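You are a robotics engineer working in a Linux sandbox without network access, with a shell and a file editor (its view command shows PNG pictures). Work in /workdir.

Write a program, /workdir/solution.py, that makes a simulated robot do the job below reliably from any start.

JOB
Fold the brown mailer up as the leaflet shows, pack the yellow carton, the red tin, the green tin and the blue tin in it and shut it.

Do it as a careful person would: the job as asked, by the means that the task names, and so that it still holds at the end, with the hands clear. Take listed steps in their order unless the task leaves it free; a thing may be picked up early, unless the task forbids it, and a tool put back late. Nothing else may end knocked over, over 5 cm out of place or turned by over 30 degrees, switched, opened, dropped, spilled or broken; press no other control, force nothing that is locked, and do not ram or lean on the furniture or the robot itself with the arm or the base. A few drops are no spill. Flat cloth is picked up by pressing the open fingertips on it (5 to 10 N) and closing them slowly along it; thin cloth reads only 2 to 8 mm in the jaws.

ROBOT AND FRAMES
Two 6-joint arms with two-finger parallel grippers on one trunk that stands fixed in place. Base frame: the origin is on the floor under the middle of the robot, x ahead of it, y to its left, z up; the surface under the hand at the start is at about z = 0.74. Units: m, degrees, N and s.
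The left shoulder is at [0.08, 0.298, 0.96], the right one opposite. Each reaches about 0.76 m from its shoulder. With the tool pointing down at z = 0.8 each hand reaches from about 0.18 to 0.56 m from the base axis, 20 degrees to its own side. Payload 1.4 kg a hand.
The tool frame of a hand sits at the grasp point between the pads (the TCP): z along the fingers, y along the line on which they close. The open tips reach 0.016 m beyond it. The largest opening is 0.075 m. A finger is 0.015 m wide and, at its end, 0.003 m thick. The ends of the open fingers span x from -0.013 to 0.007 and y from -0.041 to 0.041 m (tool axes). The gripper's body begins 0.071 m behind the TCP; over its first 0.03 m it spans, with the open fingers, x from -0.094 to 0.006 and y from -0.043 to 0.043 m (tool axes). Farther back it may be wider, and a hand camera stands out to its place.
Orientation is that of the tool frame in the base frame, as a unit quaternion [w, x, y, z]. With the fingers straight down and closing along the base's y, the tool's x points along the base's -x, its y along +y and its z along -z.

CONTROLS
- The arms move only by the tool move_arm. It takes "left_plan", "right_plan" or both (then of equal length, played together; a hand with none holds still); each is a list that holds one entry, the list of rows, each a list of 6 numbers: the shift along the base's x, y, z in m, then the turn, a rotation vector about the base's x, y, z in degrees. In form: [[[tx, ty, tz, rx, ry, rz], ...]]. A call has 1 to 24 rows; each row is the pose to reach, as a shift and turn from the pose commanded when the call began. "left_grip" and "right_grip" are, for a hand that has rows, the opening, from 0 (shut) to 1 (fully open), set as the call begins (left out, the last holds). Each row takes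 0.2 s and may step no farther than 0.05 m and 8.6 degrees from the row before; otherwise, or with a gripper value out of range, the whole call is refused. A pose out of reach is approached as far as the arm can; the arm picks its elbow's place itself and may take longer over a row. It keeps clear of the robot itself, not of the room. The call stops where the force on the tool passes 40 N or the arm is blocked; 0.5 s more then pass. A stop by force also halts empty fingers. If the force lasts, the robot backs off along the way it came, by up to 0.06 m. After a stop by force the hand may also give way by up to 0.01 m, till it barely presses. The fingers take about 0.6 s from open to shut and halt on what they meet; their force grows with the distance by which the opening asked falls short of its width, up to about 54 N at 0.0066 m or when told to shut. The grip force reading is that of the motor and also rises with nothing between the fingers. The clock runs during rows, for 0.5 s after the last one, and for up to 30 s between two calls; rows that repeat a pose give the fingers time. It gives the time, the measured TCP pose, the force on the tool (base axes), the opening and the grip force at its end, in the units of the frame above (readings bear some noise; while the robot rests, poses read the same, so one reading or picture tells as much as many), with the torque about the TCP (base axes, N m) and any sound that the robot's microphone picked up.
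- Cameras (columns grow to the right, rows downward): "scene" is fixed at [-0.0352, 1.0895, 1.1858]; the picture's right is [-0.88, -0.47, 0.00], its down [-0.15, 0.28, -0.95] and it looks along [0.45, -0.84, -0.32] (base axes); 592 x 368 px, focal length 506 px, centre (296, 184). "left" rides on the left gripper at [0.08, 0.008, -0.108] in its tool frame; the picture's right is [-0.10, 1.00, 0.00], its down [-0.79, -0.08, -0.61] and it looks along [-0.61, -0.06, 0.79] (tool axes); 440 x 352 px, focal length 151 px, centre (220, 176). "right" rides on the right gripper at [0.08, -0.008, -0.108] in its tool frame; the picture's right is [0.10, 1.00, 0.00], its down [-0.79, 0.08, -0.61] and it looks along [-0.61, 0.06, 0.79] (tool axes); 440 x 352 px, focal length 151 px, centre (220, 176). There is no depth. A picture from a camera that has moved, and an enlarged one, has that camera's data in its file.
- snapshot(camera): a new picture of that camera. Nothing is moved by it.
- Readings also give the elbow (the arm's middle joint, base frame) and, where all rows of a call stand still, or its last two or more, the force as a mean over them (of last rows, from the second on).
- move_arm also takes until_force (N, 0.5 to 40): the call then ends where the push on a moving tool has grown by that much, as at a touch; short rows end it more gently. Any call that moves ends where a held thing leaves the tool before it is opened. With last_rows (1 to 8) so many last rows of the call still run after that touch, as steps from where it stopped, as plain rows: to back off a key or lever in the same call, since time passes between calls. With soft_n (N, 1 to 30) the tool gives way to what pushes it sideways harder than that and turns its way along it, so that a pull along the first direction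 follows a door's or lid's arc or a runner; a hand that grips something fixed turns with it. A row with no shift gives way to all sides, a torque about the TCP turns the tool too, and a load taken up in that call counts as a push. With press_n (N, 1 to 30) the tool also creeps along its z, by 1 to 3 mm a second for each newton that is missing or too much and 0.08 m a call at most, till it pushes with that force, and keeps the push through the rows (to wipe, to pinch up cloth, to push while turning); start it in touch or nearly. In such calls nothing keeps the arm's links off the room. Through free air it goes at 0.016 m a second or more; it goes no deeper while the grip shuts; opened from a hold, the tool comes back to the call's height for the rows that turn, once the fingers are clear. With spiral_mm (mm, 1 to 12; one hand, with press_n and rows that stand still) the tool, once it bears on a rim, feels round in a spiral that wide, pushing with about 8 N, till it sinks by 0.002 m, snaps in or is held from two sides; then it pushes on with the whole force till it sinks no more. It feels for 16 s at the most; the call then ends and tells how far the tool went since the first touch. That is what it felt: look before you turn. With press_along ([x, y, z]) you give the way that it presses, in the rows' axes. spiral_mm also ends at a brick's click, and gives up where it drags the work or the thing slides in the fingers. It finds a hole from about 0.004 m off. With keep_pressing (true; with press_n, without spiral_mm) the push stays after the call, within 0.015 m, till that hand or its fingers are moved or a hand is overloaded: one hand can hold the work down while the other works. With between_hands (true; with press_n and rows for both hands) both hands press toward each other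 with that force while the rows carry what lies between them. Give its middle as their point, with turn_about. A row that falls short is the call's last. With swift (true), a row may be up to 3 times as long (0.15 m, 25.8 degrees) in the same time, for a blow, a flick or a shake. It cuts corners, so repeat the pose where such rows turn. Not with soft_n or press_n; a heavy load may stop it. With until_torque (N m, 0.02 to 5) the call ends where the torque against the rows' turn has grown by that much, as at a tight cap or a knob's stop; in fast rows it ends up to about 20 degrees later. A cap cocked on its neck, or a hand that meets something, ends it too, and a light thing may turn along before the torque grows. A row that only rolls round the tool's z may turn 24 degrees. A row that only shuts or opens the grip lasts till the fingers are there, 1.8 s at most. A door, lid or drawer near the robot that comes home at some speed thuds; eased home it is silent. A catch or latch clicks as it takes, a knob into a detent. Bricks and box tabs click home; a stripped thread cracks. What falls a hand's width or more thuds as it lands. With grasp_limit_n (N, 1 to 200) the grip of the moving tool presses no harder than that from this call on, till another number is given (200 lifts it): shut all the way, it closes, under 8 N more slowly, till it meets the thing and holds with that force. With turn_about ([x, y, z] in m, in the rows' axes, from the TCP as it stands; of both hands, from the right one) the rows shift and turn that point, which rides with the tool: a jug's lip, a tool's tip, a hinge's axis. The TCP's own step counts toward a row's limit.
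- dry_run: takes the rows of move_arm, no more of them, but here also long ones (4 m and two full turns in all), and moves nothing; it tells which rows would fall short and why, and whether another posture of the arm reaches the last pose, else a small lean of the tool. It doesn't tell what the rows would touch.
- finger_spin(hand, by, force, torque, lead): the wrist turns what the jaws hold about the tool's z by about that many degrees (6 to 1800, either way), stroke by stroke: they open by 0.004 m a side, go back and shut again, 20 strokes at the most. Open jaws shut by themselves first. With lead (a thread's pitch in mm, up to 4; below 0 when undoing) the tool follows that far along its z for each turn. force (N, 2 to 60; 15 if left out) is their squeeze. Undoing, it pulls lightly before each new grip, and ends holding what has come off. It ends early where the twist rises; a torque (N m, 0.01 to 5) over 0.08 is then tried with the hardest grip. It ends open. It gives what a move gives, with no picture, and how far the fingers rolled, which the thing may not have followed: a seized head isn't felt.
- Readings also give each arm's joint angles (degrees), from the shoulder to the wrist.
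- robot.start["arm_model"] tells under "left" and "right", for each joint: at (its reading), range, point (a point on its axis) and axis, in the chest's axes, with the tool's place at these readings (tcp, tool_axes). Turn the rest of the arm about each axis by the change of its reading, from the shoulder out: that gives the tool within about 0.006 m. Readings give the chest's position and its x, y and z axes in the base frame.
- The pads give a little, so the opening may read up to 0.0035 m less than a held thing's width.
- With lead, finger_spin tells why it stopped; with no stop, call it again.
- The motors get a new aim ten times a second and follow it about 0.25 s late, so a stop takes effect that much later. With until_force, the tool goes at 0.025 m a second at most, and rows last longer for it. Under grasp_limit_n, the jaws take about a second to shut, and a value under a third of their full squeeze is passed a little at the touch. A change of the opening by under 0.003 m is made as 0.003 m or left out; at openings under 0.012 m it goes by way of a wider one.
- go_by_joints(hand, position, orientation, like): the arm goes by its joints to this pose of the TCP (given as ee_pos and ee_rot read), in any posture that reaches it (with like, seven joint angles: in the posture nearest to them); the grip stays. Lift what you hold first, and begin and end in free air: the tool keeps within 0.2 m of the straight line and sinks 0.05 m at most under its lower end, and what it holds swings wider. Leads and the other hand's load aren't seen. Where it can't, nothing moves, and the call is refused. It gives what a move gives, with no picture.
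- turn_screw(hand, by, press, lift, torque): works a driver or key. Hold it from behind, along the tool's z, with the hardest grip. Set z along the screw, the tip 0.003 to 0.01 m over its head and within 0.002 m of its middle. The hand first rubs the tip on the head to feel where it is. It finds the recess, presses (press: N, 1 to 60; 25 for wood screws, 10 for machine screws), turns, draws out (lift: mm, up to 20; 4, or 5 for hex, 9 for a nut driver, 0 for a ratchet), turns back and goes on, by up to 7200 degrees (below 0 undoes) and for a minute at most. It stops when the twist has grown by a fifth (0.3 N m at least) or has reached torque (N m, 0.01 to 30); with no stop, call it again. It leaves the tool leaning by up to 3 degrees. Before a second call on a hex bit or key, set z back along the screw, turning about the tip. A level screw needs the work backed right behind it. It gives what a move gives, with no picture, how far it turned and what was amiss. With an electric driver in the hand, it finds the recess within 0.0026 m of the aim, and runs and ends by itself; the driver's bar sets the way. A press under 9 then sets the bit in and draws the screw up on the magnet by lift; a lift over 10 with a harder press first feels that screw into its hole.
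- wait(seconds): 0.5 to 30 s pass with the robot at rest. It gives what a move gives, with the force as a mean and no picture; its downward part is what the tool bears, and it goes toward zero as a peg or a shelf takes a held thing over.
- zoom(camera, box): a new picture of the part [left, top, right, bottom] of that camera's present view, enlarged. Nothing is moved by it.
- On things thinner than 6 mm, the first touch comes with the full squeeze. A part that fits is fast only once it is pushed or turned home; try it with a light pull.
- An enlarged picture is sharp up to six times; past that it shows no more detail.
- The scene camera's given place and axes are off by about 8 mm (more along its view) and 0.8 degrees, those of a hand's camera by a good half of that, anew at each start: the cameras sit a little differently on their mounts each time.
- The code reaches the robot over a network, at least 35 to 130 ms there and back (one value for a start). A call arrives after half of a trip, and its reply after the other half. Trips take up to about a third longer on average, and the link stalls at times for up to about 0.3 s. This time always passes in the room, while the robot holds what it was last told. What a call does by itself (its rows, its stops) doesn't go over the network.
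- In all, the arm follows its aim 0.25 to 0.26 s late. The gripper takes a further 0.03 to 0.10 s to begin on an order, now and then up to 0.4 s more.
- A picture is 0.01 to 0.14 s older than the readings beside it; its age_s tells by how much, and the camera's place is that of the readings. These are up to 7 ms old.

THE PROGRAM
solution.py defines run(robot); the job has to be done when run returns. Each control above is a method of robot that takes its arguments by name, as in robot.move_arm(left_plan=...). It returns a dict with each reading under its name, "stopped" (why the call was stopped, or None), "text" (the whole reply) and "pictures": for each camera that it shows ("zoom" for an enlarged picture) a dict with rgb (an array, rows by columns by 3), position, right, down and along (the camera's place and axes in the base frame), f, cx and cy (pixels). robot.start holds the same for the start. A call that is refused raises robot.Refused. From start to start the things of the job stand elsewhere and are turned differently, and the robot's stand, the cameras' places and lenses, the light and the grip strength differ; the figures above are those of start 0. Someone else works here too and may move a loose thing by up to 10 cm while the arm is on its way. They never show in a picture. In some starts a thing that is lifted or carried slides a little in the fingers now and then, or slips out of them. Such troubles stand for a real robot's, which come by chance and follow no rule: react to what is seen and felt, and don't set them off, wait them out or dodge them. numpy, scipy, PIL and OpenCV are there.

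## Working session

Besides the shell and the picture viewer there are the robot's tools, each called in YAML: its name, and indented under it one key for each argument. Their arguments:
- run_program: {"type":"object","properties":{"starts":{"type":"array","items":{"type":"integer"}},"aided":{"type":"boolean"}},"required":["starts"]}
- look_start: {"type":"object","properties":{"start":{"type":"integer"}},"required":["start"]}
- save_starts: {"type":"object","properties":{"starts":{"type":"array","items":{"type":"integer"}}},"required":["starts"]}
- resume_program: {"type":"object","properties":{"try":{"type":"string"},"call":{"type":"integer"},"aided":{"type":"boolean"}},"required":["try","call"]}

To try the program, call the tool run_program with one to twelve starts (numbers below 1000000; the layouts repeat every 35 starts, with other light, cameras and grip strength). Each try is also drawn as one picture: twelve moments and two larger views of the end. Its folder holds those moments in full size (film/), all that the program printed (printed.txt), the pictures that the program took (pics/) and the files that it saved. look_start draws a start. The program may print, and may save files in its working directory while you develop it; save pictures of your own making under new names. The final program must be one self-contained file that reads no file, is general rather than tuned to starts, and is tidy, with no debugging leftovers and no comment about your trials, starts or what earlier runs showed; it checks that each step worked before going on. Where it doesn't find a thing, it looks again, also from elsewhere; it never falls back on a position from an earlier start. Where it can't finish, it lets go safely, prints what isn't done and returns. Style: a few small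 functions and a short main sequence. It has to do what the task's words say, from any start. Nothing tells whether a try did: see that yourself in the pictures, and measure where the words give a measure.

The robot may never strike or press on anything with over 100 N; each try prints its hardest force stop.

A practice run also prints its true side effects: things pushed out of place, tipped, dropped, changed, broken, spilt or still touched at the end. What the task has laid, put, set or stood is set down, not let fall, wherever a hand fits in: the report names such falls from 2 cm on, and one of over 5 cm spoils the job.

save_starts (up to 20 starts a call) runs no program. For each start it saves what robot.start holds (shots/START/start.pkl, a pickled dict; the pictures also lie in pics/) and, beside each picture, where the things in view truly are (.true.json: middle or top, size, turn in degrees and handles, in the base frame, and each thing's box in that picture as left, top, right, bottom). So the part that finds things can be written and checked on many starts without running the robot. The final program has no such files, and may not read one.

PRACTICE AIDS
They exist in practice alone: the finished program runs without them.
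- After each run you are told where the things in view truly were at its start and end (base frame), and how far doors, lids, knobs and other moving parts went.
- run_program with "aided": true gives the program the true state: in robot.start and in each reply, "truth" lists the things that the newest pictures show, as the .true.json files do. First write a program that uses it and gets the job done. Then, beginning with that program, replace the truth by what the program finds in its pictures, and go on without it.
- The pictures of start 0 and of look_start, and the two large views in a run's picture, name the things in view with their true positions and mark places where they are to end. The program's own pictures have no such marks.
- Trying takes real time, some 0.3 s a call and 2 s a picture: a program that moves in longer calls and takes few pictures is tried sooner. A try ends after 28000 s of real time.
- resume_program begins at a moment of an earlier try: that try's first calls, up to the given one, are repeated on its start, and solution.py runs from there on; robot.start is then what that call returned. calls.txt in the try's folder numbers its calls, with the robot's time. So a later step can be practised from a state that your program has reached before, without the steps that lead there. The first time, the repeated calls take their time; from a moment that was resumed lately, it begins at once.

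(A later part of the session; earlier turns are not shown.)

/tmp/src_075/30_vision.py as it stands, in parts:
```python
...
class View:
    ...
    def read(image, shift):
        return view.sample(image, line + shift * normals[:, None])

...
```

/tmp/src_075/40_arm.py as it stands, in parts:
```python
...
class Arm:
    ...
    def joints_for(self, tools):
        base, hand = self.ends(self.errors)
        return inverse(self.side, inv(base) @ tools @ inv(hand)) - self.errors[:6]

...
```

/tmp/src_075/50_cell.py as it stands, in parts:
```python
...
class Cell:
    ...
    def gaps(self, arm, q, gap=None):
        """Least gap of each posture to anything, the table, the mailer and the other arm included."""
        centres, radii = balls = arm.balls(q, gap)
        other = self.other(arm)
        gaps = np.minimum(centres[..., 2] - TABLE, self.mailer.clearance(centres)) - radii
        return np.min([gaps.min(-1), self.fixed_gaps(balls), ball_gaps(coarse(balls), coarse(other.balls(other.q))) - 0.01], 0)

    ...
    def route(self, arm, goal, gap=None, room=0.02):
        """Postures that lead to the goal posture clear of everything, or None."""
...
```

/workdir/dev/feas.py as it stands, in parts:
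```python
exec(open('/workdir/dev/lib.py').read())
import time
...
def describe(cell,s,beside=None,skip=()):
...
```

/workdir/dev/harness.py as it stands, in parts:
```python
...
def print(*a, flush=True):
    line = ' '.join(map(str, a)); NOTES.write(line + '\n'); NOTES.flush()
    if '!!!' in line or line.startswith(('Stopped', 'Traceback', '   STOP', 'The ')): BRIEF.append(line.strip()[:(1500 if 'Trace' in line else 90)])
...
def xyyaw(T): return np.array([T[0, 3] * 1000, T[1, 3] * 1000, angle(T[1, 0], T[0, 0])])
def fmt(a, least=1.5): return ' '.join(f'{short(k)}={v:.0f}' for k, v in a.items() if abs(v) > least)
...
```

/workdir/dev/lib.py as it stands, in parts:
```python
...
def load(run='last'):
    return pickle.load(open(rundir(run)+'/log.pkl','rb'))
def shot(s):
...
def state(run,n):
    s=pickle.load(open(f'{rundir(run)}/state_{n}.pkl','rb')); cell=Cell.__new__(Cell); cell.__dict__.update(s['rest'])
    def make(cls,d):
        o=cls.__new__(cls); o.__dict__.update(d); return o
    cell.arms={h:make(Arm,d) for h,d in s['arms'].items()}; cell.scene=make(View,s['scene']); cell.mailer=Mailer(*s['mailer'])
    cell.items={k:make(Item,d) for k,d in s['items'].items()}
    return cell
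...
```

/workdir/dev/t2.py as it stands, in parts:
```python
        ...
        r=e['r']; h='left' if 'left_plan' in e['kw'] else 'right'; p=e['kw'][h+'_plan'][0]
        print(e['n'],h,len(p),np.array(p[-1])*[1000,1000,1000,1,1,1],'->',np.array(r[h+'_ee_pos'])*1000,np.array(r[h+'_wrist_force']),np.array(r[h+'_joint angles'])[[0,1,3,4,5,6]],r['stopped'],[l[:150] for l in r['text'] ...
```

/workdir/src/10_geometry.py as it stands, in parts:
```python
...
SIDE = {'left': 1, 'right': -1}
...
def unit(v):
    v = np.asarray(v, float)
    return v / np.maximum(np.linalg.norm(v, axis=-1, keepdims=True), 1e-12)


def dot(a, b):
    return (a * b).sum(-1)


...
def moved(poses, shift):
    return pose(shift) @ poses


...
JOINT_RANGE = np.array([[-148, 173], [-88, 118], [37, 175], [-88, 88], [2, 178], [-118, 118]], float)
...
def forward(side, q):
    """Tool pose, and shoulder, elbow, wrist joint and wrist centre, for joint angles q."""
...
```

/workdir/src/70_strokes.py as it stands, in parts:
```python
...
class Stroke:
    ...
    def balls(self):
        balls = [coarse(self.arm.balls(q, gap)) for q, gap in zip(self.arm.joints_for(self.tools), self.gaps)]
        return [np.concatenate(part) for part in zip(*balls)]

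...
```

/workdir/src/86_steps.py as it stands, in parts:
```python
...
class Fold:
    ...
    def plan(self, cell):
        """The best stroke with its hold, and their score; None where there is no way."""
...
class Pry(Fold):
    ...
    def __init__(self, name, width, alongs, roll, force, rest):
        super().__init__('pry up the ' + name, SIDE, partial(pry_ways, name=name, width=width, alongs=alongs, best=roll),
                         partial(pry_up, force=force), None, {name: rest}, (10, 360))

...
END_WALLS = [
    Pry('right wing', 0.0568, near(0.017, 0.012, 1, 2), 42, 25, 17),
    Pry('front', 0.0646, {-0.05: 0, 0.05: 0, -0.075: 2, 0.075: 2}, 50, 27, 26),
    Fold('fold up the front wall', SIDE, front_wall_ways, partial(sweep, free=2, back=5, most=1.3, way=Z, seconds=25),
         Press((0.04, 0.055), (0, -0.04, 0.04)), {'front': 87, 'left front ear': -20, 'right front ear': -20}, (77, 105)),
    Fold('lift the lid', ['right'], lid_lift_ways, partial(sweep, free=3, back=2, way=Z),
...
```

```bash
cd /workdir && for s in 0 1 2 3 4 5 6 7 8 9 10 14; do echo "## $s"; grep -v -E "approach<|rehearsal" runs/075_start$s/notes.txt | awk '/^== /{p=($0 ~ /pry up|set the (back|front) wall/) && !seen; if ($0 ~ /raise/) seen=1} p' | sed -E 's/\(real.*//; s/inspect<do \[[^]]*\] err \[[^]]*\]//; s/ n[0-9]+ s0\.[0-9]+//; s/\(the readings.*//; s/stopped in //; s/the force on the tool passed its limit//; s/pry up the //; s/!!! NOT DONE.*/X/; s/!!! withdraw.*//' | tr '\n' ' ' | sed -E 's/ +/ /g; s/== /\n/g' | cut -c1-130; echo; done
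```

```text
## 0

209 right wing right 4 [236] RW=14(15) 
236 front right 11 [260] front=5 X 
260 front right 9 [284] front=20(23) 
491 left inner left 7 [517] LI=17(20) 
517 right inner right 7 [544] LI=16(20) RI=20(20) 
679 set the front wall upright right 12/7 [706] front=86 LW=0(7) LI=15(20) 

## 1

274 right wing right 6 STOP 287 row 1 (right hand): at 40 N [295] RW=0(0) X 
295 right wing right 4 [321] RW=13(14) 
321 front right 11 [346] front=6(7) X 
346 front right 9 [371] front=21(23) 
571 left inner left 7 [596] LI=13(15) 
596 right inner right 7 [621] RI=12(14) 
759 set the front wall upright left 12/8 [786] front=87 LFE=88(82) LBE=80(84) LW=-0(14) 

## 2

219 right wing right 4 STOP 233 row 1 (right hand): at 40 N [242] RW=0(0) X 
242 right wing right 2 [270] RW=8(8) X 
270 right wing right 3 [298] RW=16(17) 
298 front right 11 STOP 314 row 1 (right hand): at 40 N [321] front=0(0) X 
321 front right 9 [348] front=15(18) 
554 left inner left 7 [579] LI=11(15) 
579 right inner right 7 [607] RI=13(14) 
607 set the back wall upright right 3/7 [634] back=87 
768 set the front wall upright left 12/7 [798] front=88 LBE=81(84) 

## 3

188 right wing right 4 [216] RW=13(14) 
216 front right 11 [240] front=5(8) X 
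240 front right 8 [266] front=20(22) 
462 left inner left 7 [490] LI=12(14) 
490 right inner right 7 [514] RI=19(19) 
644 set the front wall upright left 12/7 [675] front=86 

## 4

181 right wing right 4 STOP 197 row 1 (right hand): at 40 N [205] RW=-0(0) X 
205 right wing right 2 [232] RW=14(16) 
232 front right 9 [259] front=17(19) 
456 left inner left 7 [481] LI=10(14) 
481 right inner right 7 [508] RI=13(14) 
642 set the front wall upright right 12/8 [672] front=88 LW=-0(14) LI=10(14) RFE=75(82) 

## 5

182 right wing right 4 STOP 196 row 1 (right hand): at 40 N [204] RW=0(0) X 
204 right wing right 2 [230] RW=8(9) X 
230 right wing right 3 [255] RW=16(18) 
255 front right 11 [280] front=5(6) X 
280 front right 8 [305] front=19(22) 
570 left inner left 7 [597] LI=9(14) X 
597 left inner left 7 [622] LI=23(27) 
622 right inner right 7 [646] LI=24(27) RI=12(13) 
937 set the front wall upright left 12/10 [963] front=89 LFE=84(90) LI=22(26) RFE=77(84) 

## 6

205 right wing right 4 STOP 220 row 1 (right hand): at 40 N [229] RW=-1(0) X 
229 right wing right 4 [256] RW=12(14) 
256 front right 9 [281] front=5 X 
281 front right 9 [307] front=21(23) 
504 left inner left 7 [532] LI=15(16) 
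532 right inner right 7 [559] RI=12(14) 
695 set the front wall upright right 12/7 [725] front=87 LW=-0(16) 

## 7

183 right wing right 6 [208] RW=14(15) 
208 front right 11 [234] front=4(6) X 
234 front right 8 [258] front=19(21) 

## 8

215 right wing right 6 [242] RW=12(14) 
242 front right 11 STOP 256 row 3 (right hand): at 40 N [263] front=4(6) X 
263 front right 8 [289] front=16(19) 
465 left inner right 7 [494] LI=18(18) 
494 right inner right 7 [521] RI=18(18) 

## 9

170 right wing right 4 [197] RW=13(14) 
197 front right 11 [224] front=7 X 
224 front right 10 STOP 238 row 3 (right hand): at 40 N [245] front=9 X 
245 front right 8 [271] front=20 
452 left inner left 7 [476] LI=18(20) 
476 right inner right 7 STOP 492 row 3 (right hand): at 41 N [500] RI=0(0) X 
500 right inner right 5 [527] RI=12(14) 
671 set the front wall upright right 12/7 [702] front=89 LW=-0(18) 

## 10

172 right wing right 4 [198] RW=13(14) 
198 front right 11 [225] front=15(18) 
541 left inner left 7 [568] LI=20(21) 
568 right inner right 7 [595] RI=14(15) 
741 set the front wall upright left 12/7 [772] front=87 LW=-0(14) RFE=87(82) 

## 14

205 right wing right 4 [230] RW=14(15) 
230 front right 11 [255] front=5(6) X 
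255 front right 8 STOP 270 row 3 (right hand): at 40 N [277] front=8 X 
277 front right 8 [304] front=23(25) 
514 left inner left 7 [539] LI=17(20) 
539 right inner right 6 [566] RI=21(21) 
706 set the front wall upright right 12/8 [737] front=90 LI=16(19) RFE=89(83) 
```

```bash
cd /workdir && f(){ awk -v a=$2 -v b=$3 '$1>=a && $1<=b' runs/075_start$1/trace.txt | grep pry_up | grep -v approach | sed -E 's/ +/ /g; s/lead.*//' | cut -c1-120; echo; }; f 1 274 295; f 1 295 321; f 2 219 242; f 0 236 260; f 0 260 284; f 14 255 277
```

```text
282 r n4 tip[ 205.1 -117. 5. ] miss[-2.3 -0.4 0.9] F[-2.1 1.2 6.9] gap 74.7 
283 r n2 tip[ 204.8 -117.1 4.5] miss[-2.6 -0.3 -0.6] F[-5.5 -0.5 9.2] gap 74.5 
284 r n2 tip[ 204. -118. 3.3] miss[-3.8 -0.6 -1.2] F[ 1.1 -0.1 17.1] gap 74.5 
285 r n2 tip[ 202. -119.6 0.9] miss[-6.3 -0.4 -3.5] F[-2.5 0. 26.2] gap 74.5 
286 r n2 tip[ 200.3 -122.4 -0.1] miss[-3. -0.9 -1. ] F[ 0.1 1.4 25.4] gap 74.5 
287 r n6 tip[ 205.7 -119. 4.5] miss[0. 0. 0.] F[0.6 0.4 7.3] gap 69.8 

304 r n4 tip[ 205. -116.5 5. ] miss[-2. -0.1 0.9] F[-1.9 -0.6 5.8] gap 74.5 
305 r n2 tip[ 204.5 -116.4 4.4] miss[-2.3 0.3 -0.7] F[-2.1 0.8 8.4] gap 74.5 
306 r n2 tip[ 204. -117.1 3.3] miss[-3.2 0.2 -1. ] F[ 1.2 -0.6 16.3] gap 74.5 
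307 r n2 tip[ 202.6 -118.5 1.8] miss[-5.1 0.1 -2.5] F[-1.6 0.3 23.5] gap 74.5 
308 r n2 tip[ 201.1 -121.3 0.8] miss[-2.9 -1.1 -0.9] F[-0.2 0.7 21.8] gap 74.5 
309 r n6 tip[ 200.6 -120.9 0.7] miss[-2.9 -0.5 -1. ] F[-2.6 -0.8 23.6] gap 63.5 
310 r n3 tip[ 200.4 -119.7 6.7] miss[0.2 0.3 0.2] F[-1.1 -2.2 22.3] gap 63.0 
311 r n3 tip[ 201.7 -121.5 12.8] miss[-0.9 -2.6 0.3] F[ 2. 0.6 22.2] gap 53.0 
312 r n3 tip[ 202.9 -117.7 17.7] miss[ 1.1 -2.1 2.6] F[-0.2 -0.1 23.7] gap 51.5 
313 r n3 tip[ 203.9 -114. 22. ] miss[ 2.3 -2.1 3.3] F[ 1.4 2. 24.1] gap 51.5 
314 r n5 tip[ 202.9 -122.6 13.2] miss[-0.6 -3.7 2.7] F[ 0.2 1.3 22.8] gap 51.5 
315 r n4 tip[ 204.4 -128.7 21.7] miss[-2.7 -5.3 6.3] F[-1.5 0.1 6.7] gap 74.7 
316 r n4 tip[ 189.5 -115.1 54.4] miss[ 0. -2. -0.6] F[-0.1 -0.5 -1.3] gap 75.0 

228 r n4 tip[ 205.6 -116.1 6.9] miss[-1.6 -0.1 1.8] F[-7.4 0.5 13.6] gap 74.8 
229 r n2 tip[ 205.2 -115.9 6.4] miss[-1.6 0.3 0.4] F[-5.5 -0.4 16.6] gap 74.5 
230 r n2 tip[ 204.4 -116.3 5.2] miss[-2.4 0.4 -1.1] F[-7.3 0.5 22.8] gap 74.5 
231 r n2 tip[ 202.7 -119.4 2.3] miss[-5.7 -0.7 -4.1] F[-3.9 1. 26.3] gap 74.5 
232 r n2 tip[ 200.5 -122.1 0.3] miss[-3.4 -0.6 -2. ] F[-1.4 3.4 26.3] gap 74.5 
233 r n6 tip[ 206.9 -117.1 6.8] miss[0. 0. 0.] F[-3.4 1.1 10.9] gap 71.7 

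243 r n4 tip[-96. -49.9 2. ] miss[-0.6 0.7 1.1] F[-1.2 -1.2 1.8] gap 74.9 
244 r n2 tip[-95.3 -49.9 1.7] miss[-0.1 0.2 -0.2] F[-0.2 -0.4 4.2] gap 74.9 
245 r n2 tip[-95.2 -50.2 0.6] miss[-0.2 -0. -1.1] F[-2.2 -0.1 11.9] gap 74.9 
246 r n2 tip[-94.9 -50.6 -0.4] miss[-0.4 -0.5 -2. ] F[ 0.3 4.7 19.8] gap 74.9 
247 r n2 tip[-95. -51.6 -1.1] miss[-0.8 -0.6 -0.8] F[ 0. 4.1 23.2] gap 74.9 
248 r n6 tip[-93.9 -51. -1. ] miss[ 0.3 -0.9 -0.7] F[-0.4 0.3 23.5] gap 68.0 
249 r n3 tip[-92.6 -50.9 6.5] miss[ 0.4 -0.4 -0.1] F[-0.8 3.7 23.7] gap 67.7 
250 r n3 tip[-89.3 -50.5 11.5] miss[ 1.6 -0.8 -2.3] F[ 3.2 0.1 19. ] gap 52.6 
251 r n3 tip[-85.7 -50.8 15.5] miss[ 2.3 -1.9 -0.3] F[ 3.3 -0.6 24.7] gap 50.0 
252 r n3 tip[-81.8 -50.6 20. ] miss[ 2.7 -2. 0.8] F[ 5.3 -2.5 23.9] gap 49.7 
253 r n6 tip[-89.6 -51.7 10.7] miss[ 1.2 -2.1 0.4] F[ 4.5 -1. 24.1] gap 50.0 
254 r n4 tip[-97.7 -50.6 18.9] miss[-5.1 5.6 5.9] F[3.3 2.7 8. ] gap 74.5 
255 r n4 tip[-81.5 -50.4 53.3] miss[-0.1 1.5 -1.7] F[-0.4 1.1 -3.2] gap 74.9 

267 r n4 tip[-95.1 49.4 2.6] miss[-0.3 -0.4 0.7] F[-3.8 -3.5 3.8] gap 74.9 
268 r n2 tip[-93.8 48.8 2. ] miss[ 0.2 -1.7 -1. ] F[2.5 4. 5. ] gap 74.9 
269 r n2 tip[-93.4 48.1 0.4] miss[ 0. -2.4 -1.6] F[-1.8 0.1 14.3] gap 74.9 
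270 r n2 tip[-93.1 46.7 -1.1] miss[-0.8 -3.6 -3. ] F[ 0. 3.5 22.4] gap 74.9 
271 r n2 tip[-93.7 44.6 -2.7] miss[-1.8 -1.2 -1.6] F[-0.2 1. 27.6] gap 74.9 
272 r n6 tip[-93.7 44.6 -2.7] miss[-1.8 -1.1 -1.6] F[-2.1 0.3 26.8] gap 69.5 
273 r n3 tip[-93.8 44.8 5.3] miss[-0.4 0.6 0.3] F[-0.6 0.1 27. ] gap 66.2 
274 r n3 tip[-92.3 46.9 13.4] miss[0.5 2.4 1.5] F[-1.7 0.2 24.5] gap 60.8 
275 r n3 tip[-89.2 46.9 19.4] miss[0.5 2.4 2.5] F[-0.2 0.2 25.3] gap 60.5 
276 r n3 tip[-83.7 47.8 24.7] miss[1.6 2.4 2.9] F[ 0.4 -0.8 23. ] gap 60.5 
277 r n6 tip[-95. 45.2 12.9] miss[-2.2 2.6 2. ] F[ 4.1 0.5 26.8] gap 60.5 
278 r n4 tip[-100.1 48.2 20.5] miss[-1.7 5.2 5.3] F[2.4 1.4 5.9] gap 74.9 
279 r n4 tip[-82.5 40.9 53. ] miss[-0.8 -0.7 -2.8] F[-3. -0.9 -1.6] gap 74.9 

263 r n4 tip[-95.1 -49.1 0.8] miss[ 0.6 0.7 -0.1] F[0.1 1.3 4.9] gap 74.9 
264 r n2 tip[-95.1 -49.2 0.4] miss[ 0.5 0.7 -1.5] F[-1.5 -1.3 6.3] gap 74.9 
265 r n2 tip[-94.2 -49.9 -0.8] miss[ 0.7 -0.4 -1.2] F[ 2.1 3.4 17.5] gap 74.9 
266 r n2 tip[-94.6 -50.8 -1.9] miss[-0.2 -0.8 -2.3] F[ 0. -0.4 27.6] gap 74.9 
267 r n2 tip[-95. -52.6 -2.6] miss[-1.4 -1. -0.7] F[ 0.3 0.2 27.4] gap 74.9 
268 r n6 tip[-95. -52.9 -2.5] miss[-1.6 -1.2 -0.6] F[ 1.5 3.7 25.7] gap 70.4 
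269 r n3 tip[-93.4 -52.8 5.4] miss[ 0.6 -0.5 0.1] F[ 2.2 3.9 27. ] gap 69.5 
270 r n3 tip[-94.2 -52.8 15.9] miss[0. 0. 0.] F[0.3 0.6 3.7] gap 62.6 
```

```bash
cd /workdir && grep -v -E "rehearsal" runs/075_start7/notes.txt | tail -32 | cut -c1-170 | head -14; cat > /tmp/t.py <<'E'
exec(open('/workdir/dev/feas.py').read().split("if __name__")[0])
import re
ns=sorted(int(re.findall(r'state_(\d+)',f)[0]) for f in glob.glob('/workdir/runs/075_start7/state_*'))
print(ns)
cell=state('075_start7',ns[-8]); JOINT_RANGE[2,0]=30
p=END_WALLS[5].plan(cell); print(xyyaw(cell.mailer.place),fmt(cell.mailer.angles))
describe(cell,p[1]); describe(cell,p[2],p[1].balls())
s=p[1]; h=p[2]; h.arm.q=h.arm.joints_for(h.tools[0])
for d in (0,0.01,0.02,0.03):
    q=s.arm.joints_for(moved(s.tools[0],-d*s.tools[0][:3,2])); print(d,q,cell.gaps(s.arm,q[None],0.03)*1000, cell.route(s.arm,q,0.03) is not None)
E
python3 /tmp/t.py
```

```text
   REACH 470 right hand out of reach, approached as far as the arm can: row 1 (row 1: the arm would meet the robot's body; short by 0.008 m and 5.0 degrees) travel<approa
   REACH 471 right hand out of reach, approached as far as the arm can: row 1 (row 1: the arm would meet the robot's body; short by 0.007 m and 5.0 degrees) travel<approa
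   !!! withdraw right Failed('the right hand finds no free way')
   [479] inspect<do [ 388.7 -173.9  -53.6] err [4.7 2.1 1.4] n896 s0.002 RW=25(26)
   !!! NOT DONE straighten the right wing 479
== 479 straighten the right wing right 8/6  (real 566, waited 461)
   [484] approach<take [ 388.4 -174.1  -53.6] err [4.4 1.9 1.4] n617 s0.001 
   REACH 493 right hand out of reach, approached as far as the arm can: row 11 (row 11: the arm would meet the robot's body; short by 0.003 m and 2.0 degrees) travel<appr
   REACH 494 right hand out of reach, approached as far as the arm can: row 1 (row 1: the arm would meet the robot's body; short by 0.007 m and 5.0 degrees) travel<approa
   REACH 495 right hand out of reach, approached as far as the arm can: row 1 (row 1: the arm would meet the robot's body; short by 0.006 m and 5.0 degrees) travel<approa
   !!! withdraw right Failed('the right hand finds no free way')
   [503] inspect<do [ 388.4 -173.7  -53.6] err [4.4 2.3 1.4] n883 s0.002 RW=27(26)
   !!! NOT DONE straighten the right wing 503
== 503 straighten the right wing right 4/3  (real 591, waited 479)
[48, 59, 183, 208, 234, 258, 294, 324, 360, 385, 409, 433, 457, 479, 503, 527]
[ 388.65 -174.42  -54.11] front=87 back=88 lid=2 left front ear=-30 left back ear=-12 right front ear=-28 right back ear=-11 right wing=25
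right score 12.0 reach 19 gap 0.03 tip [  42.09 -147.49  168.79] z [ 0.29  0.64 -0.71] x [-0.3  -0.64 -0.7 ] 
    q [ -7. -42. 154.  27.  78.  -9.] [-20. -18. 146.  25.  53. -44.] [('right wing', (np.float64(-0.9), 2, 0)), ('base', (9,)), ('front', (9,)), ('back', (9,))]
left score 6.9 reach 15 gap 0.045 tip [-0.   60.    6.05] z [ 0.41 -0.   -0.91] x [-0.91  0.   -0.41] 
    q [50. 70. 45. 38. 87. -7.] [50. 54. 59. 41. 87. -7.] [('base', (9,)), ('front', (9,)), ('back', (9,)), ('lid', (9,))]
0 [ -6.95 -41.94 153.68  27.43  77.56  -9.21] [13.88] True
0.01 [ -7.84 -44.4  152.72  31.    76.96  -9.88] [17.98] True
0.02 [ -8.82 -46.66 151.64  34.51  76.3  -10.62] [24.77] True
0.03 [ -9.89 -48.72 150.45  37.95  75.58 -11.44] [31.42] True
```

```bash
cd /workdir && grep -h "REACH" runs/07[2-5]_*/notes.txt | sed -E 's/.*\(row [0-9]+: ([^;]*);.*/\1/' | sort | uniq -c; cat > /tmp/t.py <<'E'
exec(open('/workdir/dev/lib.py').read())
import re
Q=[]
for d in sorted(glob.glob('/workdir/runs/07[45]_*')):
    try: L=pickle.load(open(d+'/log.pkl','rb'))
    except Exception: continue
    bad={int(l.split()[1]):l for l in open(d+'/notes.txt') if 'REACH' in l}; last=0
    for e in L:
        for h in SIDE:
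            if h+'_plan' in e['kw']:
                q=np.delete(e['r'][h+'_joint angles'],2)
                if e['n'] in bad and h+' hand out' in bad[e['n']]:
                    if e['n']-last>30: print(d[-11:],e['n'],h,q,re.sub(r'.*\(row \d+: ','',bad[e['n']].strip())[:100])
                    last=e['n']
                else: Q.append(q)
Q=np.array(Q); print(np.percentile(Q,[0,0.1,1,5,50,95,99,99.9,100],axis=0))
print(Q[Q[:,1]<-25][::6])
E
python3 /tmp/t.py
```

```text
      2 joint 4 at its end (1 is at the shoulder)
     37 the arm would meet the robot's body
/074_start2 140 right [-14.5  -5.   99.4  87.6  90.  -66.5] joint 4 at its end (1 is at the shoulder); short by 0.004 m and 0.0 degrees) let_go<withdraw<let_be
/074_start8 1359 left [ 0.2 42.8 70.9 87.8 48.9 37.2] joint 4 at its end (1 is at the shoulder); short by 0.009 m and 0.0 degrees) let_go<withdraw<let_be
/075_start5 420 right [  3.8 -38.9 145.3  37.7  80.  -11.6] the arm would meet the robot's body; short by 0.006 m and 2.0 degrees) travel<approach<turn_flap
/075_start7 375 right [-10.7 -43.7 145.9  42.8  76.8 -18.2] the arm would meet the robot's body; short by 0.003 m and 2.0 degrees) travel<approach<turn_flap
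[[ -76.8   -50.     13.6   -57.7    19.1  -109.2 ]
 [ -54.5   -43.41   36.28  -47.81   24.7  -104.53]
 [ -41.04  -27.54   44.1   -34.11   34.86  -98.41]
 [ -21.3    -6.9    55.6   -10.7    42.92  -86.6 ]
 [  22.6    33.2   109.2    33.7    88.2     2.2 ]
 [  51.4    64.1   147.18   76.    107.3    90.68]
 [  56.9    70.7   155.9    78.7   123.    102.44]
 [  65.35   77.2   163.3    81.91  135.81  107.5 ]
 [  87.7    95.4   169.9    88.    142.5   109.9 ]]
[[   6.4  -32.3  128.8   61.4   70.4  -50.3]
 [ -12.4  -25.1  153.4   12.8   67.7  -23.1]
 [  -4.7  -32.8  128.6   55.8   58.9  -91.9]
 [  -4.8  -37.3  136.2   46.5   53.2  -96.5]
 [  10.3  -41.2  140.8   46.1   67.7  -96. ]
 [ -10.6  -36.4  130.4   59.6   58.3 -102.6]
 [  10.5  -35.1  149.8   21.3   80.6  -13.1]
 [  39.7  -42.   169.9  -18.9   78.2  -38.5]
 [   9.4  -36.8  151.4   18.7   79.7  -15. ]
 [  11.5  -35.4  150.9   21.5   82.5   -6.8]
 [  -1.2  -27.3  129.5   63.6   56.  -108.2]
 [   4.9  -25.1  125.3   52.1   60.5  -83.8]
 [   5.   -36.1  136.7   51.2   64.6  -97.7]
 [   2.1  -25.9  128.4   54.3   63.5  -76. ]
 [   0.8  -28.9  129.1   67.1   60.2  -97.9]
 [   3.7  -41.   140.7   42.6   65.6  -77.4]
 [   3.8  -34.2  136.    36.7   60.5  -79.4]
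 [   6.6  -33.5  149.2   19.    75.3  -23.1]
 [   9.4  -28.7  124.    70.8   67.2  -47.2]
 [ -21.4  -29.9  129.6   58.6   55.7  -85.3]
 [ -11.2  -43.7  146.    42.3   75.8  -17.6]
 [ -18.1  -48.7  137.8   57.1   72.3  -21.6]
 [   9.9  -35.6  150.1   16.4   77.9  -17.3]
 [   9.4  -35.9  151.5   19.    77.4  -18.7]
 [   8.4  -40.   140.1   40.    61.3 -102.9]
 [  20.6  -42.3  130.    48.6   70.3  -92.3]]
```

```bash
cd /workdir && cat > /tmp/t.py <<'E'
exec(open('/workdir/dev/lib.py').read())
Q=[];B=[]
for d in sorted(glob.glob('/workdir/runs/07[45]_*')):
    try: L=pickle.load(open(d+'/log.pkl','rb'))
    except Exception: continue
    bad={int(l.split()[1]):l for l in open(d+'/notes.txt') if 'REACH' in l and 'body' in l}
    for e in L:
        for h in SIDE:
            if h+'_plan' in e['kw']:
                (B if e['n'] in bad else Q).append(np.delete(e['r'][h+'_joint angles'],2))
def parts(q):
    T,J=forward(-1,q); cam=(T@np.r_[0.09,0,-0.12,1])[...,:3]; sh=J[...,0,:]; el=J[...,1,:]
    a=unit(el-sh); t=np.clip(dot(cam-sh,a),0,0.264); return cam,np.linalg.norm(cam-sh,axis=-1),np.linalg.norm(cam-sh-t[...,None]*a,axis=-1)
B=np.array(B);Q=np.array(Q)
for q in B[::6]: print(q,*[np.round(x*1000) for x in parts(q)])
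c,ds,du=parts(Q); print()
for i in np.argsort(du)[:60:5]: print(Q[i],(c[i]*1000).round(),round(ds[i]*1000),round(du[i]*1000))
E
python3 /tmp/t.py
```

```text
[  3.8 -38.9 145.3  37.7  80.  -11.6] [ 134. -314.  976.] 58.0 58.0
[  2.1 -39.3 146.9  34.8  75.1 -11.5] [ 138. -311.  968.] 59.0 59.0
[-10.7 -43.7 145.9  42.8  76.8 -18.2] [ 113. -341.  979.] 53.0 53.0
[-12.1 -43.2 145.8  42.3  75.2 -18.4] [ 114. -341.  978.] 54.0 54.0
[-11.6 -45.2 146.9  41.   75.3 -17.9] [ 115. -340.  975.] 52.0 52.0
[-11.9 -42.5 146.2  40.7  75.  -17. ] [ 118. -339.  975.] 54.0 54.0
[-13.  -41.5 145.1  41.8  73.9 -16.9] [ 118. -339.  979.] 55.0 55.0

[-11.2 -43.7 146.   42.3  75.8 -17.6] [ 114. -339.  978.] 52 52
[-12.8 -43.8 147.2  40.3  73.  -18.6] [ 117. -341.  971.] 54 54
[  2.3 -39.4 147.2  34.5  75.1 -11.2] [ 137. -310.  966.] 59 59
[-15.7 -50.  138.5  57.   74.3 -21.9] [  83. -343. 1017.] 68 63
[  6.1 -37.9 147.6  28.8  77.8 -11.2] [ 154. -306.  962.] 75 75
[  1.5 -33.  148.8  26.2  73.5  -9.8] [ 156. -306.  949.] 77 77
[ -5.2 -39.6 147.   31.4  69.7 -20.5] [ 154. -337.  964.] 82 82
[ 29.  -18.3 142.5  32.1 104.1  -9.7] [ 162. -282.  966.] 85 85
[ 10.5 -35.1 149.8  21.3  80.6 -13.1] [ 171. -302.  948.] 92 92
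[-18.8 -35.3 150.3  29.   63.4 -28.4] [ 147. -368.  940.] 94 94
[ 10.4  18.8 127.5  57.4  84.1  11.3] [ 176. -247.  985.] 111 95
[  9.5 -36.4 151.4  18.6  79.7 -15. ] [ 175. -307.  943.] 98 98
```

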